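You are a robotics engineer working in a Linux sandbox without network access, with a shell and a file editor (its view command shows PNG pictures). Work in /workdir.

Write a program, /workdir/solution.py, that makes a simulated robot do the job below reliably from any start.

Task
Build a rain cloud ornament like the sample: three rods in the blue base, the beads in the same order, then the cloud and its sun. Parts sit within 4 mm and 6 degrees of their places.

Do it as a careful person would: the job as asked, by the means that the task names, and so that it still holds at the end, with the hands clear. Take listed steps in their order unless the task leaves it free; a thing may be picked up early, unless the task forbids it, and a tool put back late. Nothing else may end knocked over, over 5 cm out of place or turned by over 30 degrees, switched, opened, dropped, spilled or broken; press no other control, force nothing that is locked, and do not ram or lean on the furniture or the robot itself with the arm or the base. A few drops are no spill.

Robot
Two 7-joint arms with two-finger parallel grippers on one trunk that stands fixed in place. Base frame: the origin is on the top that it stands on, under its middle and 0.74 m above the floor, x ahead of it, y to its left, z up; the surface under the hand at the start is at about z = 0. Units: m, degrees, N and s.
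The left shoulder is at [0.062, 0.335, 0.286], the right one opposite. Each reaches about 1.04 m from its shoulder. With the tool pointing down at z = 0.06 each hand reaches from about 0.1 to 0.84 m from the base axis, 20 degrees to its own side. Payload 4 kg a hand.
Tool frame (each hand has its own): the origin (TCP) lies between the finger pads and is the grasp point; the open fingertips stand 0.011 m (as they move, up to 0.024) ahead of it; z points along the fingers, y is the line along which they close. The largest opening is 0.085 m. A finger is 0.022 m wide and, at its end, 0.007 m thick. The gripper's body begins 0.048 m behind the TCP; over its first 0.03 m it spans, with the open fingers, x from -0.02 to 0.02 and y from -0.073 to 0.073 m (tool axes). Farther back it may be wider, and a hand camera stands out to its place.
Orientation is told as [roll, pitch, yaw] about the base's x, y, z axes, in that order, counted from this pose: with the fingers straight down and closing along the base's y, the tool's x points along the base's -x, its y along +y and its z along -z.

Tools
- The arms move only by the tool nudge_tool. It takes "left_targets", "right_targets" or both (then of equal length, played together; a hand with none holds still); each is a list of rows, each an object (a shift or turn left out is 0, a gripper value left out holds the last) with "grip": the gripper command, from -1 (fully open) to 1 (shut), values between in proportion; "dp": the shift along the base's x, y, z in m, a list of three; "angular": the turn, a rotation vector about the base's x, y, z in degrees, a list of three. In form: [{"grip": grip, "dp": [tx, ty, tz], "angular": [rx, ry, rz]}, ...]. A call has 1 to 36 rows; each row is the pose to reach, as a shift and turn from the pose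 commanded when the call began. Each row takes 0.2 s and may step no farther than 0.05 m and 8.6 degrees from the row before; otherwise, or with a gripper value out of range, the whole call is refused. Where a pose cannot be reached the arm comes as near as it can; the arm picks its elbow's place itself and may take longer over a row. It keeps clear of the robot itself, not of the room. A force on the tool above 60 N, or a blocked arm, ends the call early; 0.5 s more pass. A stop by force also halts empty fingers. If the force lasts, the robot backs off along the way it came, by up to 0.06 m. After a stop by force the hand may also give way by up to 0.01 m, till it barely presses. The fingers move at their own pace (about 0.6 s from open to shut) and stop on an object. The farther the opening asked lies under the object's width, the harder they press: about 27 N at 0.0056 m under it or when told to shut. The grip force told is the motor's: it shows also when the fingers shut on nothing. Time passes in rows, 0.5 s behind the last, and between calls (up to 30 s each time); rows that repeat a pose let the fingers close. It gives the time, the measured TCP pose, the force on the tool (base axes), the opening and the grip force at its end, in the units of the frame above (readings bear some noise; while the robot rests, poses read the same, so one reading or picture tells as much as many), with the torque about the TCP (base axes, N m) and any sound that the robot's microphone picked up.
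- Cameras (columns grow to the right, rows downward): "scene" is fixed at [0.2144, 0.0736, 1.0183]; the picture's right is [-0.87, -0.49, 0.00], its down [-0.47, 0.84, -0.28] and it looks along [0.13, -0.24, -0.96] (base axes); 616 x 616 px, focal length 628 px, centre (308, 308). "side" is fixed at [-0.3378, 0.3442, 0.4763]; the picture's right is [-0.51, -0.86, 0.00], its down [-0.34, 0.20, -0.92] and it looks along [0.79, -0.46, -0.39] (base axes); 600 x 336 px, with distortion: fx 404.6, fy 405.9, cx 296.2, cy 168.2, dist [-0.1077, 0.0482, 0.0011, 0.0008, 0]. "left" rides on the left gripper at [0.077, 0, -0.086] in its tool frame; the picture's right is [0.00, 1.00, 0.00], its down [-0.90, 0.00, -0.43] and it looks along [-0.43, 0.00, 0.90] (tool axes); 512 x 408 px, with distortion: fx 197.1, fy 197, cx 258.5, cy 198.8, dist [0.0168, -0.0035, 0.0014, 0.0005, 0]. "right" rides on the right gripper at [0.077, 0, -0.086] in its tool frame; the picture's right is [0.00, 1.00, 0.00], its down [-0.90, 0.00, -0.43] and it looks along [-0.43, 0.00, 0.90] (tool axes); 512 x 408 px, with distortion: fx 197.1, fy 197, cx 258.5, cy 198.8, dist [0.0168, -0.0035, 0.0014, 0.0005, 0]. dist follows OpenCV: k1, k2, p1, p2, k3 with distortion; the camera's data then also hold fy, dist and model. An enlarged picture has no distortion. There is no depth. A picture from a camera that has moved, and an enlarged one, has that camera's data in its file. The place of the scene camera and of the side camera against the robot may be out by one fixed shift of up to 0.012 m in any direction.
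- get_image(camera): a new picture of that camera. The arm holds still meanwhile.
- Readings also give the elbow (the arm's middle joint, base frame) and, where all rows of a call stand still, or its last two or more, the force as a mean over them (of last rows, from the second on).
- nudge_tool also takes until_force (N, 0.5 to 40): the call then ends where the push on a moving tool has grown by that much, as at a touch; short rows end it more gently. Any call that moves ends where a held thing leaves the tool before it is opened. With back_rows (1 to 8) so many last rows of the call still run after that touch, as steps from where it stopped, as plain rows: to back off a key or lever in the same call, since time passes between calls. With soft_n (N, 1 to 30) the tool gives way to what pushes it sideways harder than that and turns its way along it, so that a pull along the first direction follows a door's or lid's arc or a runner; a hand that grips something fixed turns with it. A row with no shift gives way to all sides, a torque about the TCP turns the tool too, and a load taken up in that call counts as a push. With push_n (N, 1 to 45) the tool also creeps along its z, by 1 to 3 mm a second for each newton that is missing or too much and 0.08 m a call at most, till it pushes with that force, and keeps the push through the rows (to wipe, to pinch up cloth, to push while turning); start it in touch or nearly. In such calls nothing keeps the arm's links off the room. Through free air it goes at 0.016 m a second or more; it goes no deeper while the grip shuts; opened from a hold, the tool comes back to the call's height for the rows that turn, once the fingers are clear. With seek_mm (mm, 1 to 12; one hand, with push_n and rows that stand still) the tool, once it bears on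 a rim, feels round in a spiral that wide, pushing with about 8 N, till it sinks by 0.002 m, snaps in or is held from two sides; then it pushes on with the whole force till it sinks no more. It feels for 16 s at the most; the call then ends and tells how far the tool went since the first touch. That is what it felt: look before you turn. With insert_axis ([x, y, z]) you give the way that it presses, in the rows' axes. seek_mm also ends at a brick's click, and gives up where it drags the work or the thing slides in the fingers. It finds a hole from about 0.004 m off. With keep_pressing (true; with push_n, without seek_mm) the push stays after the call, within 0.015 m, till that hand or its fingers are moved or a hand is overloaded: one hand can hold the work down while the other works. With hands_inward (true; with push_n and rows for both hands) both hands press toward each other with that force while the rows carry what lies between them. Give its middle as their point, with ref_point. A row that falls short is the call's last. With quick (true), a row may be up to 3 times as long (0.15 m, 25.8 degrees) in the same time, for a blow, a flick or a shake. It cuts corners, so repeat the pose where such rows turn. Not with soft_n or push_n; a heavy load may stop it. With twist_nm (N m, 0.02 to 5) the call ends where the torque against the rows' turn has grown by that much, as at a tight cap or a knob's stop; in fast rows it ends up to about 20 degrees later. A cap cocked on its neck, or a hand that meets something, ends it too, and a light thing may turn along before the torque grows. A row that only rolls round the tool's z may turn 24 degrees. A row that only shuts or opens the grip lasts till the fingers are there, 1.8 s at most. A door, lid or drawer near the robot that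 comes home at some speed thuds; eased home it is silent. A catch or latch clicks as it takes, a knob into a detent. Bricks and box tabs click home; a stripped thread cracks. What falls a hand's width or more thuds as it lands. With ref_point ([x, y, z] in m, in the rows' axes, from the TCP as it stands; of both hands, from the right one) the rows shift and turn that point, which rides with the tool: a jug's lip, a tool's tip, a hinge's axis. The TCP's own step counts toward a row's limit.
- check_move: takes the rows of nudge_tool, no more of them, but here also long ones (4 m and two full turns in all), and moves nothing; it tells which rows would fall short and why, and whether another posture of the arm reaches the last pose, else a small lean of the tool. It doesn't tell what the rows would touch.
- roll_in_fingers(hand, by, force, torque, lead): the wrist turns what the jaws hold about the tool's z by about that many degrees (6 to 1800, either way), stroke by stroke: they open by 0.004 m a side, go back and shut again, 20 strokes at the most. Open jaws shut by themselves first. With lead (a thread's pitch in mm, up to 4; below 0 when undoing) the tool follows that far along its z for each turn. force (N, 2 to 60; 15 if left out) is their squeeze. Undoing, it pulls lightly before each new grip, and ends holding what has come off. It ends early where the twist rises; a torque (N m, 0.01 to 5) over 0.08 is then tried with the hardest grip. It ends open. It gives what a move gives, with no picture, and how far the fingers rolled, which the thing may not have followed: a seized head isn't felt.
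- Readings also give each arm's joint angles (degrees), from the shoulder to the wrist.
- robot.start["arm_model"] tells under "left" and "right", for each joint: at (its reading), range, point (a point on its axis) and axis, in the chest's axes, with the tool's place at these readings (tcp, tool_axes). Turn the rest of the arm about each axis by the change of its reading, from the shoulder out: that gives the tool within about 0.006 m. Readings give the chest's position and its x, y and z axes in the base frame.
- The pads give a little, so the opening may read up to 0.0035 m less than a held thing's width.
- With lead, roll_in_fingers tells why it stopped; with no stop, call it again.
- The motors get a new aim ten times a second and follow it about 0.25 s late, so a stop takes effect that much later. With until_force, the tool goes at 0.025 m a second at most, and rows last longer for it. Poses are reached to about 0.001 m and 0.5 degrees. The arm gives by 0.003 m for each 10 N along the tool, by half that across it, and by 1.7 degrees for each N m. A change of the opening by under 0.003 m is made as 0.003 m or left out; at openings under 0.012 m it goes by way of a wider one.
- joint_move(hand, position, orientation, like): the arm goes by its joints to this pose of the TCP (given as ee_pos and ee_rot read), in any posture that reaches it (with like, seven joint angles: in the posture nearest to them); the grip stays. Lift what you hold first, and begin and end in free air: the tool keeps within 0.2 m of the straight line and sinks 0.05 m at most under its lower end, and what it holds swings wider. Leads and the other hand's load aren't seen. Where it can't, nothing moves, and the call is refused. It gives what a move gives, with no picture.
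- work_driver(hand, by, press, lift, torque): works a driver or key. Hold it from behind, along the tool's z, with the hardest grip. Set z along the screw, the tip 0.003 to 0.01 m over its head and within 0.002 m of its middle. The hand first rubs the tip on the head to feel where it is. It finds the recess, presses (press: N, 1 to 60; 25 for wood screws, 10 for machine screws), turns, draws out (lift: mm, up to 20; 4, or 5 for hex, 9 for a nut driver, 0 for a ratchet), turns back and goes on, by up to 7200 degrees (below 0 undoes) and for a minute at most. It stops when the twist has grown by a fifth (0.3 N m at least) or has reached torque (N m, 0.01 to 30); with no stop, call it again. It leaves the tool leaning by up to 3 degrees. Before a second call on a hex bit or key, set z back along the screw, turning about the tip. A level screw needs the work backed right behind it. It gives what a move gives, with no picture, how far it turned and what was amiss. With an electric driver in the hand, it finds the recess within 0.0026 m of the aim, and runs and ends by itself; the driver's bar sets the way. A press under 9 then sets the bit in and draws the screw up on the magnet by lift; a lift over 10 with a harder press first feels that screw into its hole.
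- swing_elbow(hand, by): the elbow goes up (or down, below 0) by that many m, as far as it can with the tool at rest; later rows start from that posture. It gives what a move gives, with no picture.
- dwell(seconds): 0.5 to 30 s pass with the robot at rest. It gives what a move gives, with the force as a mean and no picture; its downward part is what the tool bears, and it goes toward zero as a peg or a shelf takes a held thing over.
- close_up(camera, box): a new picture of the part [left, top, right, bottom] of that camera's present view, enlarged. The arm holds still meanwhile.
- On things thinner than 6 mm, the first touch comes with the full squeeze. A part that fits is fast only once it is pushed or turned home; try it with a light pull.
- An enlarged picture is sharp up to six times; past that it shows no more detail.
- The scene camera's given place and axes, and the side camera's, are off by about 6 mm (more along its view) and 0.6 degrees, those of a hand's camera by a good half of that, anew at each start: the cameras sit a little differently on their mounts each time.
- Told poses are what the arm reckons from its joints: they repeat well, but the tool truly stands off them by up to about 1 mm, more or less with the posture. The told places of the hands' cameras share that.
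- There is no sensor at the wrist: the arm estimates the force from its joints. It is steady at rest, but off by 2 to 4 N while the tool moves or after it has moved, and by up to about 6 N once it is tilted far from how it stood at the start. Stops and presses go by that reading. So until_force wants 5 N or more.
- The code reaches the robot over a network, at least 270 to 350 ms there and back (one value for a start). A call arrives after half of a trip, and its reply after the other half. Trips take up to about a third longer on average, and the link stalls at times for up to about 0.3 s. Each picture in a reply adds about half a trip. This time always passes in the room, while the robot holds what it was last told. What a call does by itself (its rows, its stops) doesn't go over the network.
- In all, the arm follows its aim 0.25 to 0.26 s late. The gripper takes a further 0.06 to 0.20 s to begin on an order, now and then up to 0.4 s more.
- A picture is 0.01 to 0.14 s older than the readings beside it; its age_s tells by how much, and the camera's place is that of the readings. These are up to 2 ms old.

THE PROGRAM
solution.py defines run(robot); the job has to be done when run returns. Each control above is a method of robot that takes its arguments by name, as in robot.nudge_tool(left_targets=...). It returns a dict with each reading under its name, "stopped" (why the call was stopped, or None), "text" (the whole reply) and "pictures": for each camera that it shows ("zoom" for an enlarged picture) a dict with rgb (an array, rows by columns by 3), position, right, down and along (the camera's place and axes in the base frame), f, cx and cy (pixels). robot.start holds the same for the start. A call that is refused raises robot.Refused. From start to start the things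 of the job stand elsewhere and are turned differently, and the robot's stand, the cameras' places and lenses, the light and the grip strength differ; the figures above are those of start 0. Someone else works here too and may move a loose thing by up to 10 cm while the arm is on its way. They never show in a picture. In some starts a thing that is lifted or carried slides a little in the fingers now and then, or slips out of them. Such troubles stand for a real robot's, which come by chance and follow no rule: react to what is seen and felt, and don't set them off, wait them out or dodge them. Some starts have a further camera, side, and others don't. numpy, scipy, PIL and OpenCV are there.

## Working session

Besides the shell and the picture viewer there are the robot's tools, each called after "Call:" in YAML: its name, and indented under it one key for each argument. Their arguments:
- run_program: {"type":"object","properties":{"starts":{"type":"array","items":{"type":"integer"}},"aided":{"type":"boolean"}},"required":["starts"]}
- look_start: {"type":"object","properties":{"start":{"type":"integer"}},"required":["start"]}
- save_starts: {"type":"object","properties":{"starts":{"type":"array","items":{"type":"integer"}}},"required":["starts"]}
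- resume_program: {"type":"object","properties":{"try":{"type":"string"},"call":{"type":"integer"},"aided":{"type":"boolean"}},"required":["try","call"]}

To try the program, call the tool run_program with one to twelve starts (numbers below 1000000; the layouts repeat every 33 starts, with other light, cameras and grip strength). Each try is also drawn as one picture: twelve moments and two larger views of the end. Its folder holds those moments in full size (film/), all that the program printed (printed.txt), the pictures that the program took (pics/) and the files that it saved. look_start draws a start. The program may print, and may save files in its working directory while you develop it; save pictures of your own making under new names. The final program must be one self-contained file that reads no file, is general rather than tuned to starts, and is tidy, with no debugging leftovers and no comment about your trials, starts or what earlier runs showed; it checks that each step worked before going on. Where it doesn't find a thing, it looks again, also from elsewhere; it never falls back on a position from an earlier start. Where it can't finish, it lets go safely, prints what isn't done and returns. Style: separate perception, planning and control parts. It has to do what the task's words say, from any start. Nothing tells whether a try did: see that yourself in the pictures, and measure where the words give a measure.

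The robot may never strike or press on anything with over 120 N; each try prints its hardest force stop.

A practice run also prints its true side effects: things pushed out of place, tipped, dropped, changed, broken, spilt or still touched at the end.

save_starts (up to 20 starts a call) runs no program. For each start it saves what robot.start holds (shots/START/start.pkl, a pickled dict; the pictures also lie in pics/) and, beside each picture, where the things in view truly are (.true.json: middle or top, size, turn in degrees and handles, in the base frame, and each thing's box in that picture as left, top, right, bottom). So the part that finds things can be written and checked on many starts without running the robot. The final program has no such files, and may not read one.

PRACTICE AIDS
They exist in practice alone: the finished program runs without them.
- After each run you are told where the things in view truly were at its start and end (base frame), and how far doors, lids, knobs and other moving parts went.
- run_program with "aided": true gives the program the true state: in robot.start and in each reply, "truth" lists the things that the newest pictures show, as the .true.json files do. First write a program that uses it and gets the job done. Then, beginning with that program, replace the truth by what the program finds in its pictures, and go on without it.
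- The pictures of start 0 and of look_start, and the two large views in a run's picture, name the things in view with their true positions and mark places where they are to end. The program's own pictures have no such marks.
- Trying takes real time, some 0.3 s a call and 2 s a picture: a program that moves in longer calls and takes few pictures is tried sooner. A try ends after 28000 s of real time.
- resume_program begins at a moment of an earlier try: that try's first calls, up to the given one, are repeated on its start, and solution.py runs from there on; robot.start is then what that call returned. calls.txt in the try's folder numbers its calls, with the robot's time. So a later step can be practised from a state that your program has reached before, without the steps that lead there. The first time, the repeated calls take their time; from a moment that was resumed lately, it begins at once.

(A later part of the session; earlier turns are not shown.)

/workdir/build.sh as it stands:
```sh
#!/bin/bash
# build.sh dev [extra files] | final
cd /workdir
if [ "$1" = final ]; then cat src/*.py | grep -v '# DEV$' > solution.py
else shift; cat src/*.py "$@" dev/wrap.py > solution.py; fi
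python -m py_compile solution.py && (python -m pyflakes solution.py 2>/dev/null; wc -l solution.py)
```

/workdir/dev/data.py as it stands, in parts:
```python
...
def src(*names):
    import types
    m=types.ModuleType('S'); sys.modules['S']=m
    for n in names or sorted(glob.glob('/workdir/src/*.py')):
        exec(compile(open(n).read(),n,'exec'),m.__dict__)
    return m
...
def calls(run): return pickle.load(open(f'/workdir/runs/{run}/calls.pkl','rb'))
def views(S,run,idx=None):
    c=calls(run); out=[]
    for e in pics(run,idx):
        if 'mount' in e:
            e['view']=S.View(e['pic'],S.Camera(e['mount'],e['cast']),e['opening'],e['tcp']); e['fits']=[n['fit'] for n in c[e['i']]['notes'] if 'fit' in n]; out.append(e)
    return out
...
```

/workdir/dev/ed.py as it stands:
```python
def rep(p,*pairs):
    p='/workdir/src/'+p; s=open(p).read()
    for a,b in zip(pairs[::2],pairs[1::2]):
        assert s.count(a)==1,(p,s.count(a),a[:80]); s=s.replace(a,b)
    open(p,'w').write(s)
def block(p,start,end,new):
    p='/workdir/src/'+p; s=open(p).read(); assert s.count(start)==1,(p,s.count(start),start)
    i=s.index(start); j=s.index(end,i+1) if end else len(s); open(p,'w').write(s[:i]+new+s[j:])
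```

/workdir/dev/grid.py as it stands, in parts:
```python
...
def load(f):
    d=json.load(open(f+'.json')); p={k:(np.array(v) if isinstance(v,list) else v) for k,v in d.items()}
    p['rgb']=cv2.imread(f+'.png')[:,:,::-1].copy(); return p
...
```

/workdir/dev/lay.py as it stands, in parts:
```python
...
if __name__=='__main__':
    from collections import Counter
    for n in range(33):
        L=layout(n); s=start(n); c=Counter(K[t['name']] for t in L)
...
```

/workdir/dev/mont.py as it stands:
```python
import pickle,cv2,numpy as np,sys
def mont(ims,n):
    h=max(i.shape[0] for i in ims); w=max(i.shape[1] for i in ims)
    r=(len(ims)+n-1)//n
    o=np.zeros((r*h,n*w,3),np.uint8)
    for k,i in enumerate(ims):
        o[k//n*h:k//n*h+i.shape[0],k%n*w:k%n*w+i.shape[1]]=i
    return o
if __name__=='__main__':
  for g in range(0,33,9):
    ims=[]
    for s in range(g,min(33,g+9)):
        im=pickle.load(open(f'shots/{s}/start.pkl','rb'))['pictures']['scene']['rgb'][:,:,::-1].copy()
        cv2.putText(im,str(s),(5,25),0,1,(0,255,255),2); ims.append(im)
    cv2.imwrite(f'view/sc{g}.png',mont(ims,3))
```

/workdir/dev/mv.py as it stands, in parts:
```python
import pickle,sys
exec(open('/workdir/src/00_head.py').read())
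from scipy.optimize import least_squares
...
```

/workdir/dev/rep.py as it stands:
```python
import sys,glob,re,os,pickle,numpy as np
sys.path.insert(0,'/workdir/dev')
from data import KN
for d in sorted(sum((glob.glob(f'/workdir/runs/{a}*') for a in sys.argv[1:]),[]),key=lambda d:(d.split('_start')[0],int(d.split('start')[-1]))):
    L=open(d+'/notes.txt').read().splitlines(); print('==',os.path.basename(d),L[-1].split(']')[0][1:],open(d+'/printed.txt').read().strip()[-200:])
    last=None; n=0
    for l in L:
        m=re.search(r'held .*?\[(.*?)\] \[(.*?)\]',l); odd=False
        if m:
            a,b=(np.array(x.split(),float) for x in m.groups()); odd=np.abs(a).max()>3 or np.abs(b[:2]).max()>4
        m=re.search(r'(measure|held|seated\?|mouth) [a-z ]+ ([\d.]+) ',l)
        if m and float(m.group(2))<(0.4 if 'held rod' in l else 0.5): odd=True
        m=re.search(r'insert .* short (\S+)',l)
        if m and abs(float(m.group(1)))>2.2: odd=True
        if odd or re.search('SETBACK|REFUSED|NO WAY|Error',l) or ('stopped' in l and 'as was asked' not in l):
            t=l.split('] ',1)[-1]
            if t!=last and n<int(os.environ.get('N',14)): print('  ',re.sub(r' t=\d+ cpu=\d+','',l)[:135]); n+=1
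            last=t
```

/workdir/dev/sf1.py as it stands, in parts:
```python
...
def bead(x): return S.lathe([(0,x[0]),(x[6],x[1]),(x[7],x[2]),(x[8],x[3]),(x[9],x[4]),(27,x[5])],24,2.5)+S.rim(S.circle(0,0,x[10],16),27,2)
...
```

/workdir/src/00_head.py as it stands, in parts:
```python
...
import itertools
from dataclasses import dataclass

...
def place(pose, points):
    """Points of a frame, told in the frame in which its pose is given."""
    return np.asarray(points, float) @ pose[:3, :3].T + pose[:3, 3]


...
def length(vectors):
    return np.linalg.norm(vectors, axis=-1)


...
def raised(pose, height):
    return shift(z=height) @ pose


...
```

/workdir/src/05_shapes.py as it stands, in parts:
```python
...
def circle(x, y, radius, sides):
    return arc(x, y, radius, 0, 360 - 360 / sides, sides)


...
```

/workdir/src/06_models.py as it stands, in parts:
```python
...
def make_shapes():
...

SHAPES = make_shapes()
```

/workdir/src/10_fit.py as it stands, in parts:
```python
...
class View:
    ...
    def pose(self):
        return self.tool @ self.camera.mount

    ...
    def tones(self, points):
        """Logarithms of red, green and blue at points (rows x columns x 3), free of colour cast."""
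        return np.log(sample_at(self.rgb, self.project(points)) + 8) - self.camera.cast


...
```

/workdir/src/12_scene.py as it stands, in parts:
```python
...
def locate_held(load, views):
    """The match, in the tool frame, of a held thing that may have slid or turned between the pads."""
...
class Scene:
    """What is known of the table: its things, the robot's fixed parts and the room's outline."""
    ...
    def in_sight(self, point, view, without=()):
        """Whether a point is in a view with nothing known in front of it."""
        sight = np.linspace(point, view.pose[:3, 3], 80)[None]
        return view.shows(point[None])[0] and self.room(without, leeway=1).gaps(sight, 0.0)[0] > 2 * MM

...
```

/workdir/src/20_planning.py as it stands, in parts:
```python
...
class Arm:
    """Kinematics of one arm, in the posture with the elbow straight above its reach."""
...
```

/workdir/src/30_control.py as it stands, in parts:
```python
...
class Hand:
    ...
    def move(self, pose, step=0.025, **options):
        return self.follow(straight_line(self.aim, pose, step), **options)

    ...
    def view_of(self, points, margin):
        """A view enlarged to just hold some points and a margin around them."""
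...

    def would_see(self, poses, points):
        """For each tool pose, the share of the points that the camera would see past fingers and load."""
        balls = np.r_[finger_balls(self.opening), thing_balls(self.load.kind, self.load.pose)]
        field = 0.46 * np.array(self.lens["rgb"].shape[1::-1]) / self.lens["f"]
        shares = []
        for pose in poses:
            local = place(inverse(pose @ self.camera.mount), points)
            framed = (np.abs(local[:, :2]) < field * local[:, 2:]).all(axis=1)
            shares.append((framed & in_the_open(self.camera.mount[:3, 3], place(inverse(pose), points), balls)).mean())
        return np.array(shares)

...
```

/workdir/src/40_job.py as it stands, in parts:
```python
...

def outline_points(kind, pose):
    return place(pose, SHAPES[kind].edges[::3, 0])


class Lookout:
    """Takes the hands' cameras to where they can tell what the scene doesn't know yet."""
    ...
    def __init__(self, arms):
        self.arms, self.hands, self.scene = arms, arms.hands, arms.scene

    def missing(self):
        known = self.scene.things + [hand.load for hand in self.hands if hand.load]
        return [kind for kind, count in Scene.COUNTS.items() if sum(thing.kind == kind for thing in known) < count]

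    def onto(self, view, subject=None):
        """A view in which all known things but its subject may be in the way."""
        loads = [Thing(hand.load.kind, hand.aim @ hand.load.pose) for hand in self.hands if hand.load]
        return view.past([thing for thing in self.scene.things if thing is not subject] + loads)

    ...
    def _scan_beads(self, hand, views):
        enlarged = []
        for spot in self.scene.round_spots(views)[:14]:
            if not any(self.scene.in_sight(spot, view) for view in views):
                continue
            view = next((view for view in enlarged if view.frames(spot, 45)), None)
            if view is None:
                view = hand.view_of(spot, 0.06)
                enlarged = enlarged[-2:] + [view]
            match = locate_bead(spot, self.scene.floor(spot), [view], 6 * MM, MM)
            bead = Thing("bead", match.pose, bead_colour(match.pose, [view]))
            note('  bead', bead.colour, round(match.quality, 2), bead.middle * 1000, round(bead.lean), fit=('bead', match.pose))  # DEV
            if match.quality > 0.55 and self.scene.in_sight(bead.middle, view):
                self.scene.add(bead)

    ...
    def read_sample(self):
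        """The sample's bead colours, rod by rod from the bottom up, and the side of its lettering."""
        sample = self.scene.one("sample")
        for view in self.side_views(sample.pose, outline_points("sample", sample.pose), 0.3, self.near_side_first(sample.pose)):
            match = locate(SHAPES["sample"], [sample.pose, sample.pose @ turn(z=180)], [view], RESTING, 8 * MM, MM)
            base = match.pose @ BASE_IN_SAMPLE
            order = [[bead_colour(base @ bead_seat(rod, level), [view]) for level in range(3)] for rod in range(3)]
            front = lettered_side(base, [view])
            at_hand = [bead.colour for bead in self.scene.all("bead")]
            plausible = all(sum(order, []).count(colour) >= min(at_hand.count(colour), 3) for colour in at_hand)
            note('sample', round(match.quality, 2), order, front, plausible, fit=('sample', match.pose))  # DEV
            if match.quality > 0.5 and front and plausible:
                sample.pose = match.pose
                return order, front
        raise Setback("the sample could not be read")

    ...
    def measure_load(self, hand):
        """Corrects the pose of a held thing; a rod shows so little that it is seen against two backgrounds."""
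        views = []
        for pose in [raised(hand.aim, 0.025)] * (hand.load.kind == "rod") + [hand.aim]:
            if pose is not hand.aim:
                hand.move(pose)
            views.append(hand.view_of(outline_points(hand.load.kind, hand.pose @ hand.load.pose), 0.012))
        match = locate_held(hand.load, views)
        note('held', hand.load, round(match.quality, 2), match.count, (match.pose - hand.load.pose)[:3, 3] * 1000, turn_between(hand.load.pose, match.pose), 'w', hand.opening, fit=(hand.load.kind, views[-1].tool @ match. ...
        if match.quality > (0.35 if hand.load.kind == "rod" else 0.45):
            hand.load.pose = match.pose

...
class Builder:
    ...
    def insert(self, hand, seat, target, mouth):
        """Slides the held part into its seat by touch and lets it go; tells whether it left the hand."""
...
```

```bash
cd /workdir && cat > dev/t_tone.py <<'E'
import sys; sys.path.insert(0,'/workdir/dev')
from data import *
import re
S=src(); S.note=lambda *a,**k:None
G=[];B=[]
for d in sorted(sum((glob.glob(f'/workdir/runs/{a}*') for a in sys.argv[1:]),[])):
    r=os.path.basename(d); c=calls(r); items=[]
    for l in open(d+'/notes.txt'):
        m=re.match(r'\[(\d+) .*?\]   bead (\w+) ([\d.]+) \[(.*)\]',l)
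        if not m or m.group(2)!='white' or float(m.group(3))<.42: continue
        items.append((int(m.group(1)),np.array(m.group(4).split(),float)/1000,float(m.group(3))))
    V={e['i']:e for e in views(S,r,[i for i,_,_ in items])}
    for i,p,q in items:
        T=[t['centre'] for x in c[max(i-6,0):i+6] for t in x['reply'].get('truth') or [] if t['name']=='raindrop bead']
        ok=S.length(np.array(T)-p).min()<.02; v=V[i]['view']
        ring=p+S.circle(0,0,.006,16)@v.pose[:3,:2].T; t=v.tones(ring[None])[0]
        (G if ok else B).append((q,np.median(t[:,0]-t[:,2]),np.median(t[:,1]),r,i))
for A in G,B:
    a=np.array([x[:3] for x in A]); print(len(a),np.percentile(a,[0,5,25,50,75,95,100],axis=0).T)
print([(round(q,2),round(w,2),r,i) for q,w,_,r,i in B if q>.5])
E
python dev/t_tone.py 009 010
```

```text
68 [[ 0.46  0.54  0.71  0.74  0.78  0.82  0.88]
 [-0.06 -0.04  0.03  0.05  0.07  0.09  0.15]
 [ 2.08  2.08  5.3   5.39  5.48  5.55  5.57]]
15 [[ 0.42  0.43  0.45  0.47  0.51  0.53  0.55]
 [-0.08 -0.07  0.23  0.39  0.48  0.55  0.55]
 [ 2.08  2.08  5.17  5.36  5.4   5.51  5.53]]
[(0.51, np.float32(-0.06), '009_start6', 32), (0.55, np.float32(0.28), '010_start15', 230), (0.51, np.float32(0.54), '010_start4', 126), (0.52, np.float32(0.52), '010_start4', 246)]
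```

```bash
cd /workdir && for d in runs/008* runs/009* runs/010*; do echo -n "$d: "; awk '/ grip /{n++} /left the tool/{printf "slip@%d(%s) ", n, $2} /not where it was/{printf "moved@%d(%s) ", n, $2} END{print "picks", n}' $d/notes.txt; done; sed -n '/grip/,$p' runs/010_start16/notes.txt | head -20 | cut -c1-200
```

```text
runs/008_start0: picks 14
runs/008_start8: picks 10
runs/009_start1: picks 10
runs/009_start10: slip@12(t=572) slip@13(t=627) picks 14
runs/009_start13: picks 14
runs/009_start2: picks 10
runs/009_start6: picks 14
runs/009_start8: picks 14
runs/010_start1: picks 16
runs/010_start10: picks 14
runs/010_start15: moved@12(t=611) picks 17
runs/010_start16: slip@1(t=114) picks 3
runs/010_start17: moved@12(t=542) moved@12(t=600) moved@12(t=688) picks 12
runs/010_start2: moved@6(t=298) moved@10(t=462) moved@10(t=520) moved@10(t=579) moved@10(t=627) moved@10(t=674) moved@10(t=721) moved@10(t=768) moved@10(t=816) picks 10
runs/010_start4: moved@3(t=195) moved@7(t=342) moved@8(t=383) slip@12(t=558) moved@12(t=561) picks 12
runs/010_start9: moved@11(t=486) moved@12(t=546) picks 17
[63 t=110 cpu=15] grip 0.0059 [ 0.  -0.3  0.5]
[65 t=114 cpu=15] stopped joint_move stopped (right hand): the held thing left the tool; the commanded pose is now the measured one
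[65 t=114 cpu=15] SETBACK the right arm did not get through
[68 t=120 cpu=15] measure base 0.91 190 [ 0.3 -0.1  0.3] z 0.3 lean 0
[68 t=120 cpu=15] seated? rod 0.0 32 [-0.3 -0.5 -1.2] [ 0.1 -0.1 -0. ]
[70 t=124 cpu=15] measure base 0.92 190 [-1.4  1.2  0.1] z 0.5 lean 0
[70 t=124 cpu=15] seated? rod 0.27 32 [ 4.2 -2.1 -0. ] [ 0.6 -0.1  0. ]
[73 t=128 cpu=15]   near board 0.94 104 [ 0.4  0.1 -0.2]
[73 t=128 cpu=15]   near blue bead 0.63 68 [ 0.5  0.2 -0. ]
[73 t=128 cpu=15]   near teal bead 0.58 72 [ 0.9  0.7 -0. ]
[73 t=128 cpu=15]   near teal bead 0.59 68 [ 1.   0.8 -0. ]
[73 t=128 cpu=15]   near white bead 0.55 82 [ 1.3  0.2 -0. ]
[73 t=128 cpu=15]   near blue bead 0.59 72 [ 0.8  0.5 -0. ]
[73 t=128 cpu=15]   near teal bead 0.68 73 [ 0.4  0.7 -0. ]
[73 t=128 cpu=15]   near blue bead 0.53 73 [ 1.   0.8 -0. ]
[73 t=128 cpu=15]   near base 0.95 164 [ 0.5  1.  -0.1]
[73 t=128 cpu=15]   near holder 0.86 110 [-1.2  2.8 -0. ]
[73 t=128 cpu=15]   near white bead 0.39 144 [-3.3  3.7  0. ]
[73 t=128 cpu=15]   near white bead 0.31 136 [-3.5  3.8  0. ]
[73 t=128 cpu=15] scan left missing ['rod'] 9
```

```bash
cd /workdir && python - <<'E'
import sys; sys.path.insert(0,'dev')
from ed import *
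rep('40_job.py','''        self.arms, self.hands, self.scene = arms, arms.hands, arms.scene

    def missing(self):
        known = self.scene.things + [hand.load for hand in self.hands if hand.load]
        return [kind for kind, count in Scene.COUNTS.items() if sum(thing.kind == kind for thing in known) < count]
''','''        self.arms, self.hands, self.scene = arms, arms.hands, arms.scene
        self.bead_colours = Counter()  # as the sample has them

    def missing(self):
        """The kinds of which fewer things are known than there must be."""
        known = self.scene.things + [hand.load for hand in self.hands if hand.load]
        short = Counter(Scene.COUNTS) - Counter(thing.kind for thing in known)
        short["bead"] += len(self.bead_colours - Counter(thing.colour for thing in known))
        return list(+short)
''','''            if match.quality > 0.55 and self.scene.in_sight(bead.middle, view):''','''            if match.quality > 0.58 and self.scene.in_sight(bead.middle, view):''',
'''                sample.pose = match.pose
''','''                sample.pose, self.bead_colours = match.pose, Counter(sum(order, []))
''','''        views = []
        for pose in [raised(hand.aim, 0.025)] * (hand.load.kind == "rod") + [hand.aim]:
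            if pose is not hand.aim:
                hand.move(pose)
            views.append(hand.view_of(outline_points(hand.load.kind, hand.pose @ hand.load.pose), 0.012))
        match = locate_held(hand.load, views)
''','''        views, here = [], hand.aim
        if hand.load.kind == "rod":
            hand.move(raised(here, 0.025))
            views.append(hand.view_of_load())
            hand.move(here)
        views.append(hand.view_of_load())
        match = locate_held(hand.load, views)
''','''def outline_points(kind, pose):
    return place(pose, SHAPES[kind].edges[::3, 0])


''','')
rep('06_models.py','''SHAPES = make_shapes()
''','''SHAPES = make_shapes()


def outline_points(kind, pose):
    return place(pose, SHAPES[kind].edges[::3, 0])
''')
rep('30_control.py','''    def would_see(self''','''    def view_of_load(self):
        return self.view_of(outline_points(self.load.kind, self.pose @ self.load.pose), 0.012)

    def would_see(self''')
rep('00_head.py','from dataclasses','from collections import Counter\nfrom dataclasses')
E
./build.sh dev
```

```text
1998 solution.py
```

Call:
run_program:
  starts: [2,4,17,19,28,30,32,14]
  aided: true

```text
start 2: the program ran to its end; ended at 663 s after 390 calls; force stops 0; side effects: none; picture: runs/011_start2/film.png
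truly, at the start (base frame, m): ornament base middle [0.232, -0.126, 0.015], turned 131.0 degrees; raindrop bead middle [0.418, 0.103, 0.014], turned 164.0 degrees; raindrop bead middle [0.302, -0.009, 0.014], turned -105.0 degrees; raindrop bead middle [0.12, 0.188, 0.01], turned 159.0 degrees; raindrop bead middle [0.428, 0.039, 0.014], turned -101.0 degrees; raindrop bead middle [0.354, -0.082, 0.014], turned 106.0 degrees; raindrop bead middle [0.417, -0.14, 0.014], turned 40.0 degrees; raindrop bead middle [0.422, -0.055, 0.014], turned -52.0 degrees; raindrop bead middle [0.425, 0.173, 0.014], turned -84.0 degrees; raindrop bead middle [0.335, 0.251, 0.014], turned -76.0 degrees; brass rod middle [0.255, -0.28, 0.076], turned -98.0 degrees; brass rod middle [0.249, -0.325, 0.076], turned -98.0 degrees; brass rod middle [0.243, -0.37, 0.076], turned -98.0 degrees; plywood cloud middle [0.375, -0.273, 0.029], turned 61.0 degrees; plywood sun middle [0.196, -0.383, 0.039], turned -98.0 degrees; sample ornament middle [0.578, -0.121, 0.121], turned -72.0 degrees
truly, at the end (base frame, m): ornament base middle [0.232, -0.126, 0.015], turned 131.0 degrees; raindrop bead middle [0.26, -0.158, 0.044], turned 138.0 degrees; raindrop bead middle [0.204, -0.095, 0.044], turned -110.0 degrees; raindrop bead middle [0.204, -0.095, 0.071], turned 19.0 degrees; raindrop bead middle [0.232, -0.126, 0.044], turned -100.0 degrees; raindrop bead middle [0.232, -0.126, 0.071], turned 85.0 degrees; raindrop bead middle [0.232, -0.127, 0.098], turned 39.0 degrees; raindrop bead middle [0.26, -0.158, 0.071], turned -44.0 degrees; raindrop bead middle [0.259, -0.158, 0.098], turned -132.0 degrees; raindrop bead middle [0.204, -0.095, 0.098], turned -117.0 degrees; brass rod middle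 [0.232, -0.126, 0.072], turned -93.0 degrees; brass rod middle [0.26, -0.158, 0.072], turned -93.0 degrees; brass rod middle [0.204, -0.095, 0.072], turned -94.0 degrees; plywood cloud middle [0.232, -0.126, 0.151], turned 131.0 degrees; plywood sun middle [0.204, -0.095, 0.172], turned -49.0 degrees; bead board middle [0.165, 0.096, 0.01], turned -72.0 degrees
The ornament is built.

start 4: the program ran to its end; ended at 2092 s after 1077 calls; force stops 0; side effects: bead blue on the floor; picture: runs/011_start4/film.png
truly, at the start (base frame, m): ornament base middle [0.469, -0.174, 0.015], turned -174.0 degrees; raindrop bead middle [0.169, 0.178, 0.01], turned 104.0 degrees; raindrop bead middle [0.335, -0.031, 0.014], turned -72.0 degrees; raindrop bead middle [0.237, 0.216, 0.014], turned 24.0 degrees; raindrop bead middle [0.47, -0.095, 0.014], turned 136.0 degrees; raindrop bead middle [0.346, 0.221, 0.014], turned 97.0 degrees; raindrop bead middle [0.323, -0.181, 0.014], turned 156.0 degrees; raindrop bead middle [0.295, -0.251, 0.014], turned 67.0 degrees; raindrop bead middle [0.447, 0.017, 0.014], turned 46.0 degrees; raindrop bead middle [0.438, 0.077, 0.014], turned 127.0 degrees; brass rod middle [0.451, -0.279, 0.076], turned -89.0 degrees; brass rod middle [0.452, -0.324, 0.076], turned -89.0 degrees; brass rod middle [0.453, -0.369, 0.076], turned -89.0 degrees; plywood cloud middle [0.154, -0.197, 0.029], turned -100.0 degrees; plywood sun middle [0.409, -0.39, 0.039], turned -89.0 degrees; sample ornament middle [0.629, -0.388, 0.121], turned -55.0 degrees
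truly, at the end (base frame, m): ornament base middle [0.469, -0.174, 0.015], turned -174.0 degrees; raindrop bead middle [-0.623, -0.217, -0.726], turned -17.0 degrees; raindrop bead middle [0.469, -0.174, 0.098], turned -92.0 degrees; raindrop bead middle [0.427, -0.179, 0.071], turned -51.0 degrees; raindrop bead middle [0.511, -0.168, 0.098], turned 92.0 degrees; raindrop bead middle [0.511, -0.169, 0.044], turned 29.0 degrees; raindrop bead middle [0.511, -0.169, 0.071], turned 134.0 degrees; raindrop bead middle [0.427, -0.179, 0.044], turned 102.0 degrees; raindrop bead middle [0.469, -0.174, 0.044], turned 25.0 degrees; raindrop bead middle [0.469, -0.174, 0.071], turned 92.0 degrees; brass rod middle [0.469, -0.174, 0.072], turned -84.0 degrees; brass rod middle [0.511, -0.169, 0.072], turned -98.0 degrees; brass rod middle [0.427, -0.179, 0.072], turned -54.0 degrees; plywood cloud middle [0.154, -0.197, 0.029], turned -100.0 degrees; plywood sun middle [0.409, -0.39, 0.039], turned -89.0 degrees; bead board middle [0.272, 0.13, 0.01], turned -87.0 degrees
Not done: blue bead (no blue bead was found), cloud, sun

start 17: the program ran to its end; ended at 648 s after 374 calls; force stops 0; side effects: none; picture: runs/011_start17/film.png
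truly, at the start (base frame, m): ornament base middle [0.366, -0.154, 0.015], turned 62.0 degrees; raindrop bead middle [0.208, 0.147, 0.01], turned -36.0 degrees; raindrop bead middle [0.084, 0.069, 0.014], turned -24.0 degrees; raindrop bead middle [0.251, 0.078, 0.014], turned -60.0 degrees; raindrop bead middle [0.091, 0.006, 0.026], turned 96.0 degrees; raindrop bead middle [0.264, 0.128, 0.014], turned -75.0 degrees; raindrop bead middle [0.188, 0.027, 0.026], turned -96.0 degrees; raindrop bead middle [0.234, -0.071, 0.014], turned 63.0 degrees; raindrop bead middle [0.092, 0.13, 0.014], turned 122.0 degrees; raindrop bead middle [0.246, -0.26, 0.014], turned 104.0 degrees; brass rod middle [0.463, -0.27, 0.076], turned -67.0 degrees; brass rod middle [0.481, -0.312, 0.076], turned -67.0 degrees; brass rod middle [0.498, -0.353, 0.076], turned -67.0 degrees; plywood cloud middle [0.576, -0.233, 0.029], turned 9.0 degrees; plywood sun middle [0.465, -0.389, 0.039], turned -67.0 degrees; rod holder middle [0.439, -0.34, 0.02], turned -67.0 degrees
truly, at the end (base frame, m): ornament base middle [0.366, -0.154, 0.015], turned 62.0 degrees; raindrop bead middle [0.387, -0.116, 0.097], turned 173.0 degrees; raindrop bead middle [0.386, -0.117, 0.044], turned -86.0 degrees; raindrop bead middle [0.366, -0.154, 0.044], turned -79.0 degrees; raindrop bead middle [0.387, -0.117, 0.07], turned 129.0 degrees; raindrop bead middle [0.367, -0.154, 0.071], turned -99.0 degrees; raindrop bead middle [0.367, -0.154, 0.098], turned -125.0 degrees; raindrop bead middle [0.346, -0.191, 0.071], turned 51.0 degrees; raindrop bead middle [0.346, -0.191, 0.098], turned 57.0 degrees; raindrop bead middle [0.346, -0.191, 0.044], turned 80.0 degrees; brass rod middle [0.346, -0.191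, 0.072], turned -43.0 degrees; brass rod middle [0.367, -0.154, 0.072], turned -14.0 degrees; brass rod middle [0.387, -0.117, 0.072], turned -29.0 degrees; plywood cloud middle [0.368, -0.153, 0.151], turned 62.0 degrees; plywood sun middle [0.388, -0.117, 0.172], turned -118.0 degrees; bead board middle [0.173, 0.018, 0.01], turned -45.0 degrees
The ornament is built.

start 19: the program ran to its end; ended at 595 s after 351 calls; force stops 0; side effects: none; picture: runs/011_start19/film.png
truly, at the start (base frame, m): ornament base middle [0.359, -0.12, 0.015], turned -92.0 degrees; raindrop bead middle [0.393, 0.2, 0.014], turned -87.0 degrees; raindrop bead middle [0.43, 0.059, 0.014], turned 100.0 degrees; raindrop bead middle [0.183, -0.029, 0.01], turned 93.0 degrees; raindrop bead middle [0.195, 0.182, 0.014], turned -117.0 degrees; raindrop bead middle [0.24, -0.168, 0.014], turned 134.0 degrees; raindrop bead middle [0.455, 0.108, 0.014], turned 62.0 degrees; raindrop bead middle [0.276, -0.08, 0.014], turned -25.0 degrees; raindrop bead middle [0.289, 0.236, 0.014], turned 57.0 degrees; raindrop bead middle [0.456, -0.026, 0.014], turned 9.0 degrees; brass rod middle [0.334, -0.379, 0.076], turned -122.0 degrees; brass rod middle [0.31, -0.417, 0.076], turned -122.0 degrees; brass rod middle [0.286, -0.455, 0.076], turned -122.0 degrees; plywood cloud middle [0.506, -0.131, 0.029], turned -154.0 degrees; plywood sun middle [0.238, -0.448, 0.039], turned -122.0 degrees; sample ornament middle [0.628, -0.298, 0.121], turned -111.0 degrees
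truly, at the end (base frame, m): ornament base middle [0.359, -0.12, 0.015], turned -92.0 degrees; raindrop bead middle [0.361, -0.078, 0.044], turned -114.0 degrees; raindrop bead middle [0.359, -0.12, 0.098], turned 101.0 degrees; raindrop bead middle [0.357, -0.162, 0.071], turned 126.0 degrees; raindrop bead middle [0.361, -0.078, 0.098], turned -162.0 degrees; raindrop bead middle [0.357, -0.163, 0.098], turned 132.0 degrees; raindrop bead middle [0.36, -0.078, 0.071], turned 79.0 degrees; raindrop bead middle [0.357, -0.163, 0.044], turned -69.0 degrees; raindrop bead middle [0.359, -0.121, 0.044], turned 10.0 degrees; raindrop bead middle [0.359, -0.12, 0.071], turned -19.0 degrees; brass rod middle [0.359, -0.12, 0.072], turned -93.0 degrees; brass rod middle [0.361, -0.078, 0.072], turned -93.0 degrees; brass rod middle [0.357, -0.163, 0.072], turned -47.0 degrees; plywood cloud middle [0.36, -0.121, 0.151], turned -92.0 degrees; plywood sun middle [0.358, -0.162, 0.172], turned -92.0 degrees; bead board middle [0.254, 0.082, 0.01], turned -100.0 degrees
The ornament is built.

start 28: the program ran to its end; ended at 890 s after 512 calls; force stops 0; side effects: none; picture: runs/011_start28/film.png
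truly, at the start (base frame, m): ornament base middle [0.295, -0.19, 0.015], turned -90.0 degrees; raindrop bead middle [0.265, -0.024, 0.014], turned -7.0 degrees; raindrop bead middle [0.399, -0.182, 0.014], turned -134.0 degrees; raindrop bead middle [0.208, 0.174, 0.014], turned 26.0 degrees; raindrop bead middle [0.221, -0.136, 0.014], turned -47.0 degrees; raindrop bead middle [0.23, -0.197, 0.014], turned 84.0 degrees; raindrop bead middle [0.385, -0.027, 0.014], turned -161.0 degrees; raindrop bead middle [0.399, 0.133, 0.014], turned 121.0 degrees; raindrop bead middle [0.27, -0.083, 0.014], turned -123.0 degrees; raindrop bead middle [0.067, 0.108, 0.011], turned 87.0 degrees; brass rod middle [0.322, -0.44, 0.076], turned -118.0 degrees; brass rod middle [0.301, -0.48, 0.076], turned -118.0 degrees; brass rod middle [0.279, -0.52, 0.076], turned -118.0 degrees; plywood cloud middle [0.138, -0.15, 0.029], turned -85.0 degrees; plywood sun middle [0.23, -0.516, 0.039], turned -118.0 degrees; bead board middle [0.181, 0.043, 0.01], turned -74.0 degrees
truly, at the end (base frame, m): ornament base middle [0.295, -0.19, 0.015], turned -90.0 degrees; raindrop bead middle [0.295, -0.148, 0.044], turned -33.0 degrees; raindrop bead middle [0.295, -0.191, 0.098], turned -151.0 degrees; raindrop bead middle [0.295, -0.19, 0.044], turned 42.0 degrees; raindrop bead middle [0.295, -0.232, 0.071], turned 0.0 degrees; raindrop bead middle [0.295, -0.19, 0.071], turned 157.0 degrees; raindrop bead middle [0.295, -0.148, 0.071], turned -132.0 degrees; raindrop bead middle [0.295, -0.232, 0.044], turned 143.0 degrees; raindrop bead middle [0.295, -0.148, 0.098], turned -137.0 degrees; raindrop bead middle [0.296, -0.233, 0.098], turned -39.0 degrees; brass rod middle [0.295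, -0.232, 0.072], turned -29.0 degrees; brass rod middle [0.295, -0.19, 0.072], turned -88.0 degrees; brass rod middle [0.295, -0.148, 0.072], turned -30.0 degrees; plywood cloud middle [0.295, -0.191, 0.151], turned -90.0 degrees; plywood sun middle [0.296, -0.232, 0.172], turned 90.0 degrees; bead board middle [0.181, 0.044, 0.01], turned -74.0 degrees
The ornament is built.

start 30: the program ran to its end; ended at 743 s after 390 calls; force stops 0; side effects: none; picture: runs/011_start30/film.png
truly, at the start (base frame, m): ornament base middle [0.292, -0.141, 0.015], turned -76.0 degrees; raindrop bead middle [0.378, -0.067, 0.014], turned -12.0 degrees; raindrop bead middle [0.355, 0.221, 0.01], turned -29.0 degrees; raindrop bead middle [0.382, 0.224, 0.014], turned -71.0 degrees; raindrop bead middle [0.435, -0.121, 0.014], turned 51.0 degrees; raindrop bead middle [0.39, -0.022, 0.014], turned -177.0 degrees; raindrop bead middle [0.315, 0.216, 0.014], turned -16.0 degrees; raindrop bead middle [0.473, -0.032, 0.014], turned 89.0 degrees; raindrop bead middle [0.47, 0.146, 0.014], turned -128.0 degrees; raindrop bead middle [0.457, 0.061, 0.014], turned 20.0 degrees; brass rod middle [0.248, -0.331, 0.076], turned -73.0 degrees; brass rod middle [0.261, -0.374, 0.076], turned -73.0 degrees; brass rod middle [0.274, -0.417, 0.076], turned -73.0 degrees; plywood cloud middle [0.497, -0.176, 0.029], turned 73.0 degrees; plywood sun middle [0.237, -0.449, 0.039], turned -73.0 degrees; sample ornament middle [0.634, -0.38, 0.121], turned -71.0 degrees
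truly, at the end (base frame, m): ornament base middle [0.292, -0.141, 0.015], turned -76.0 degrees; raindrop bead middle [0.302, -0.182, 0.098], turned 3.0 degrees; raindrop bead middle [0.302, -0.182, 0.044], turned 65.0 degrees; raindrop bead middle [0.302, -0.182, 0.071], turned -81.0 degrees; raindrop bead middle [0.292, -0.141, 0.044], turned 29.0 degrees; raindrop bead middle [0.293, -0.142, 0.071], turned 179.0 degrees; raindrop bead middle [0.282, -0.101, 0.071], turned -123.0 degrees; raindrop bead middle [0.293, -0.141, 0.098], turned 73.0 degrees; raindrop bead middle [0.283, -0.101, 0.098], turned -164.0 degrees; raindrop bead middle [0.282, -0.1, 0.044], turned 18.0 degrees; brass rod middle [0.292, -0.141, 0.072], turned -61.0 degrees; brass rod middle [0.282, -0.101, 0.072], turned -61.0 degrees; brass rod middle [0.302, -0.182, 0.072], turned -90.0 degrees; plywood cloud middle [0.293, -0.142, 0.151], turned -76.0 degrees; plywood sun middle [0.303, -0.182, 0.172], turned 104.0 degrees; bead board middle [0.24, 0.087, 0.01], turned -83.0 degrees
The ornament is built.

start 32: the program ran to its end; ended at 801 s after 404 calls; force stops 0; side effects: none; picture: runs/011_start32/film.png
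truly, at the start (base frame, m): ornament base middle [0.275, 0.004, 0.015], turned -162.0 degrees; raindrop bead middle [0.172, 0.158, 0.014], turned -157.0 degrees; raindrop bead middle [-0.027, 0.273, 0.014], turned 95.0 degrees; raindrop bead middle [0.032, 0.159, 0.026], turned -79.0 degrees; raindrop bead middle [-0.123, 0.147, 0.014], turned 148.0 degrees; raindrop bead middle [-0.074, 0.218, 0.01], turned 158.0 degrees; raindrop bead middle [0.105, 0.052, 0.014], turned 7.0 degrees; raindrop bead middle [-0.1, 0.224, 0.014], turned 39.0 degrees; raindrop bead middle [0.122, -0.028, 0.014], turned -106.0 degrees; raindrop bead middle [0.156, 0.105, 0.014], turned 37.0 degrees; brass rod middle [0.307, -0.139, 0.076], turned -34.0 degrees; brass rod middle [0.344, -0.165, 0.076], turned -34.0 degrees; brass rod middle [0.381, -0.19, 0.076], turned -34.0 degrees; plywood cloud middle [0.467, -0.124, 0.029], turned 7.0 degrees; plywood sun middle [0.372, -0.238, 0.039], turned -34.0 degrees; sample ornament middle [0.494, 0.082, 0.121], turned -56.0 degrees
truly, at the end (base frame, m): ornament base middle [0.275, 0.004, 0.015], turned -162.0 degrees; raindrop bead middle [0.315, 0.017, 0.044], turned -156.0 degrees; raindrop bead middle [-0.027, 0.273, 0.014], turned 95.0 degrees; raindrop bead middle [0.275, 0.004, 0.044], turned -45.0 degrees; raindrop bead middle [0.145, -0.121, 0.014], turned -134.0 degrees; raindrop bead middle [-0.074, 0.218, 0.01], turned 158.0 degrees; raindrop bead middle [0.276, 0.004, 0.098], turned -51.0 degrees; raindrop bead middle [0.315, 0.017, 0.071], turned 45.0 degrees; raindrop bead middle [0.315, 0.018, 0.098], turned -130.0 degrees; raindrop bead middle [0.275, 0.004, 0.071], turned 22.0 degrees; brass rod middle [0.235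, -0.009, 0.072], turned -26.0 degrees; brass rod middle [0.315, 0.017, 0.072], turned 3.0 degrees; brass rod middle [0.275, 0.004, 0.072], turned 19.0 degrees; plywood cloud middle [0.467, -0.124, 0.029], turned 7.0 degrees; plywood sun middle [0.372, -0.238, 0.039], turned -34.0 degrees; sample ornament middle [0.494, 0.082, 0.121], turned -56.0 degrees
Not done: white bead (the white bead is out of the hands' reach), teal bead, blue bead, cloud, sun

start 14: the program ran to its end; ended at 663 s after 370 calls; force stops 0; side effects: none; picture: runs/011_start14/film.png
truly, at the start (base frame, m): ornament base middle [0.337, 0.22, 0.015], turned 170.0 degrees; raindrop bead middle [0.215, -0.137, 0.014], turned 159.0 degrees; raindrop bead middle [-0.024, 0.156, 0.014], turned 75.0 degrees; raindrop bead middle [0.189, 0.119, 0.026], turned -144.0 degrees; raindrop bead middle [0.366, 0.028, 0.014], turned 101.0 degrees; raindrop bead middle [0.236, 0.001, 0.014], turned 159.0 degrees; raindrop bead middle [0.298, -0.057, 0.014], turned -142.0 degrees; raindrop bead middle [0.406, -0.11, 0.014], turned -79.0 degrees; raindrop bead middle [0.181, -0.082, 0.014], turned 152.0 degrees; raindrop bead middle [0.264, -0.241, 0.014], turned 60.0 degrees; brass rod middle [0.464, -0.227, 0.076], turned -68.0 degrees; brass rod middle [0.481, -0.269, 0.076], turned -68.0 degrees; brass rod middle [0.497, -0.31, 0.076], turned -68.0 degrees; plywood cloud middle [0.55, -0.148, 0.029], turned -175.0 degrees; plywood sun middle [0.463, -0.345, 0.039], turned -68.0 degrees; rod holder middle [0.438, -0.296, 0.02], turned -68.0 degrees
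truly, at the end (base frame, m): ornament base middle [0.337, 0.22, 0.015], turned 170.0 degrees; raindrop bead middle [0.297, 0.227, 0.098], turned 88.0 degrees; raindrop bead middle [0.296, 0.228, 0.044], turned 58.0 degrees; raindrop bead middle [0.296, 0.227, 0.071], turned -169.0 degrees; raindrop bead middle [0.337, 0.22, 0.044], turned 101.0 degrees; raindrop bead middle [0.338, 0.221, 0.071], turned 150.0 degrees; raindrop bead middle [0.379, 0.213, 0.071], turned -97.0 degrees; raindrop bead middle [0.338, 0.221, 0.098], turned -78.0 degrees; raindrop bead middle [0.379, 0.213, 0.098], turned -158.0 degrees; raindrop bead middle [0.379, 0.213, 0.044], turned 110.0 degrees; brass rod middle [0.379, 0.213, 0.072], turned 0.0 degrees; brass rod middle [0.338, 0.22, 0.072], turned 20.0 degrees; brass rod middle [0.296, 0.228, 0.072], turned -40.0 degrees; plywood cloud middle [0.337, 0.22, 0.151], turned 170.0 degrees; plywood sun middle [0.297, 0.228, 0.172], turned -11.0 degrees; bead board middle [0.159, 0.116, 0.01], turned -50.0 degrees
The ornament is built.
```

```bash
cd /workdir && N=12 python dev/rep.py 011
```

```text
== 011_start2 388 t=660 cpu=54 The ornament is built.
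   [386] seated? teal bead 0.42 33 [-1.8 -0.9 -1. ] [-0.2  0.1  0. ]
   [386] seated? blue bead 0.35 33 [-1.9  0.1 -0.7] [0.1 0.  0.2]
== 011_start4 1075 t=2088 cpu=160 Not done: blue bead (no blue bead was found), cloud, sun
   [227] measure teal bead 0.18 62 [-3.2 17.1 16.8] z 30.1 lean 120
   [227] SETBACK the teal bead is not where it was
   [244] held teal bead 0.86 70 [ 3.2 -0.5 -1.3] [4.5 0.4 3.1] w 0.0229
   [313] stopped joint_move stopped (right hand): the held thing left the tool; the commanded pose is now the measured one
   [313] SETBACK the right arm did not get through
   [316] seated? blue bead 0.06 68 [-3.4 -0.5  0.4] [-0.   0.6 -0.3]
   [319] seated? blue bead 0.07 71 [-3.   0.9  2. ] [ 0.2 -0.5 -0. ]
   [429] SETBACK no blue bead was found
== 011_start14 368 t=660 cpu=39 The ornament is built.
   [360] insert sun lift 0 depth 16.6 short -2.6 False
   [368] seated? sun 0.49 213 [ 1.1  0.9 -1.5] [-0.3  0.1 -0.6]
== 011_start17 372 t=644 cpu=37 The ornament is built.
   [127] measure teal bead 0.23 46 [-12.1  -4.5  16.7] z 16.5 lean 117
   [127] SETBACK the teal bead is not where it was
   [313] REFUSED joint_move it found no way there; nothing moved
== 011_start19 349 t=592 cpu=35 The ornament is built.
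   [349] seated? white bead 0.48 69 [ 1.7  0.9 -0.5] [-1.3 -0.  -0.1]
   [349] seated? blue bead 0.49 33 [-1.5 -0.  -0.4] [0.4 0.2 0.2]
   [349] seated? sun 0.49 224 [-0.1  0.8 -0.4] [-0.4  1.  -0.6]
== 011_start28 510 t=887 cpu=65 The ornament is built.
   [68] stopped nudge_tool stopped in row 4 (right hand): the held thing left the tool; the commanded pose is now the measured one
   [68] SETBACK the rod did not come along
   [102] held rod 0.69 60 [-4.9 -0.   1.4] [ 0.  -2.6  0. ] w 0.0061
   [133] SETBACK no rod was found
   [312] held blue bead 0.81 67 [ 2.9 -0.5 -4. ] [3.9 2.4 1.1] w 0.0228
   [510] seated? blue bead 0.43 33 [-1.5 -1.4 -1.1] [-0.1 -0.1 -0.1]
== 011_start30 388 t=740 cpu=68 The ornament is built.
   [285] REFUSED joint_move it found no way there; nothing moved
   [385] seated? blue bead 0.37 26 [-1.5 -1.  -1. ] [-0.3  0.1 -0. ]
== 011_start32 402 t=774 cpu=218 Not done: white bead (the white bead is out of the hands' reach), teal bead, blue bead, cloud, sun
   [265] SETBACK the white bead is out of the hands' reach
```

```bash
cd /workdir && python - <<'E'
import sys; sys.path.insert(0,'dev')
from data import *
c=calls('011_start4')
for i in range(308,318):
    r=c[i]['reply']; print(i,c[i]['name'],r.get('clock'),r.get('right_ee_pos'),r.get('right_ee_rot'),c[i]['args'].get('position'),[l for l in r.get('text','').split('\n') if 'ound' in l][:1])
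c=calls('011_start32'); S=src(); r=c[0]['reply']
for h in ('left','right'): print(S.Arm(r['arm_model'][h],np.array(r['chest position'])).shoulder, r['arm_model'][h]['range'])
E
grep -n "PLAN\|SETBACK" runs/011_start32/notes.txt | tail -12 | cut -c1-150; sed -n '/^\[68 /,/^\[140 /p' runs/011_start28/notes.txt | grep -v near | cut -c1-120 | head -30
```

```text
308 nudge_tool 503.3 [0.1682, 0.1792, 0.0635] [2.1, 19.3, -157.6] None []
309 nudge_tool 506.2 [0.1689, 0.1791, 0.0272] [2.1, 19.3, -157.6] None []
310 nudge_tool 507.5 [0.1692, 0.1793, 0.027] [2.1, 19.3, -157.6] None []
311 nudge_tool 509.3 [0.169, 0.1791, 0.0923] [2.1, 19.3, -157.6] None []
312 joint_move 510.6 [0.1683, 0.1801, 0.1205] [2.0, 19.4, -158.1] [0.16848536179809903, 0.17976605805836915, 0.11999999999999966] []
313 joint_move 512.6 [0.1854, 0.1557, 0.1063] [7.3, 15.3, -150.8] [0.2960877491816748, -0.014360075138781653, 0.08395156368284354] []
314 nudge_tool 514.7 [0.185, 0.1552, 0.2204] [7.2, 15.4, -150.9] None []
315 joint_move 517.6 [0.3543, -0.0466, 0.1792] [50.1, 0.0, -173.8] [0.35407981941976907, -0.045820819292500786, 0.17927195239207733] []
316 close_up None None None None []
317 joint_move 521.2 [0.3585, -0.1704, 0.1714] [28.4, -28.3, 137.9] [0.3585188738045567, -0.17075321139465674, 0.17127023597814114] []
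[0.06 0.33 0.29] [[-175.0, 175.0], [-126.0, 126.0], [-175.0, 175.0], [2.0, 145.0], [-175.0, 175.0], [-117.0, 117.0], [-175.0, 175.0]]
[ 0.06 -0.33  0.29] [[-175.0, 175.0], [-126.0, 126.0], [-175.0, 175.0], [2.0, 145.0], [-175.0, 175.0], [-117.0, 117.0], [-175.0, 175.0]]
126:[179 t=281 cpu=21] PLAN blue bead right 3.6 slant 0 open 0.041 [172.1 156.9  12.3]
135:[201 t=314 cpu=23] PLAN white bead right 5.6 slant 24 open 0.041 [-98.1 223.4  12.3]
145:[224 t=358 cpu=25] PLAN teal bead right 3.2 slant 11 open 0.041 [122.5 -27.7  12.2]
154:[245 t=390 cpu=51] PLAN teal bead left 3.3 slant 12 open 0.041 [-123.5  146.    11.8]
160:[265 t=475 cpu=72] SETBACK the white bead is out of the hands' reach
192:[283 t=512 cpu=90] SETBACK the white bead is out of the hands' reach
226:[302 t=553 cpu=111] SETBACK the white bead is out of the hands' reach
260:[322 t=598 cpu=133] SETBACK the white bead is out of the hands' reach
293:[342 t=642 cpu=152] SETBACK the white bead is out of the hands' reach
327:[362 t=685 cpu=173] SETBACK the white bead is out of the hands' reach
361:[383 t=730 cpu=193] SETBACK the white bead is out of the hands' reach
394:[402 t=774 cpu=218] SETBACK the white bead is out of the hands' reach
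[68 t=124 cpu=12] stopped nudge_tool stopped in row 4 (right hand): the held thing left the tool; the commanded pose is 
[68 t=124 cpu=12] SETBACK the rod did not come along
[72 t=129 cpu=12] scan right missing ['rod'] 9
[75 t=133 cpu=13] scan right missing ['rod'] 9
[78 t=140 cpu=13] scan right missing ['rod'] 9
[81 t=144 cpu=14] scan left missing ['rod'] 9
[84 t=148 cpu=15] scan left missing ['rod'] 9
[84 t=148 cpu=15] PLAN rod right 1.9 slant 10 open 0.022 [ 300.4 -478.8   76.9]
[88 t=153 cpu=15] measure rod 0.79 36 [-0.8 -0.8 -0. ] z 10.9 lean 0
[88 t=153 cpu=15] PLAN rod right 1.8 slant 0 open 0.022 [ 299.6 -479.5   76.9]
[92 t=157 cpu=15] measure rod 0.8 36 [ 0.9 -0.3 -0. ] z 10.8 lean 0
[95 t=164 cpu=15] grip 0.0061 [-0.1 -0.1  0.7]
[102 t=173 cpu=16] held rod 0.69 60 [-4.9 -0.   1.4] [ 0.  -2.6  0. ] w 0.0061
[103 t=173 cpu=16] measure base 0.96 184 [0.5 0.1 0.4] z 0.7 lean 0
[107 t=182 cpu=16] stopped nudge_tool stopped in row 7 (right hand): the force on the tool changed by as much as was ask
[107 t=182 cpu=16] insert rod lift 0 depth 24.9 short -0.9 False
[110 t=184 cpu=16] seated? rod 0.83 35 [-0.7 -0.1  0.2] [ 0.4 -1.   0.1]
[110 t=184 cpu=16] PLAN rod right 1.8 slant 0 open 0.022 [ 279.  -518.4   76.9]
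[115 t=191 cpu=16] measure rod 0.87 35 [ 0.5 -1.1  0. ] z 10.9 lean 0
[118 t=198 cpu=16] grip 0.0057 [ 0.2  0.7 -0.3]
[125 t=209 cpu=16] held rod 0.69 58 [ 1.1 -0.1  0.4] [0.1 0.6 0. ] w 0.0057
[126 t=209 cpu=17] measure base 0.83 158 [-0.3 -0.4 -0.1] z 0.6 lean 0
[130 t=218 cpu=17] stopped nudge_tool stopped in row 7 (right hand): the force on the tool changed by as much as was ask
[130 t=218 cpu=17] insert rod lift 0 depth 24.5 short -0.5 False
[133 t=221 cpu=17] seated? rod 0.76 34 [-0.3 -0.5  0.3] [-0.1  0.4 -0. ]
[133 t=221 cpu=17] SETBACK no rod was found
[139 t=232 cpu=18] scan right missing ['rod'] 9
[142 t=237 cpu=18] scan right missing ['rod'] 9
[146 t=243 cpu=19]   bead white 0.73 [398.1 135.4  12.5] 0
[147 t=243 cpu=19]   bead white 0.79 [384.3 -25.5  12.5] 0
```

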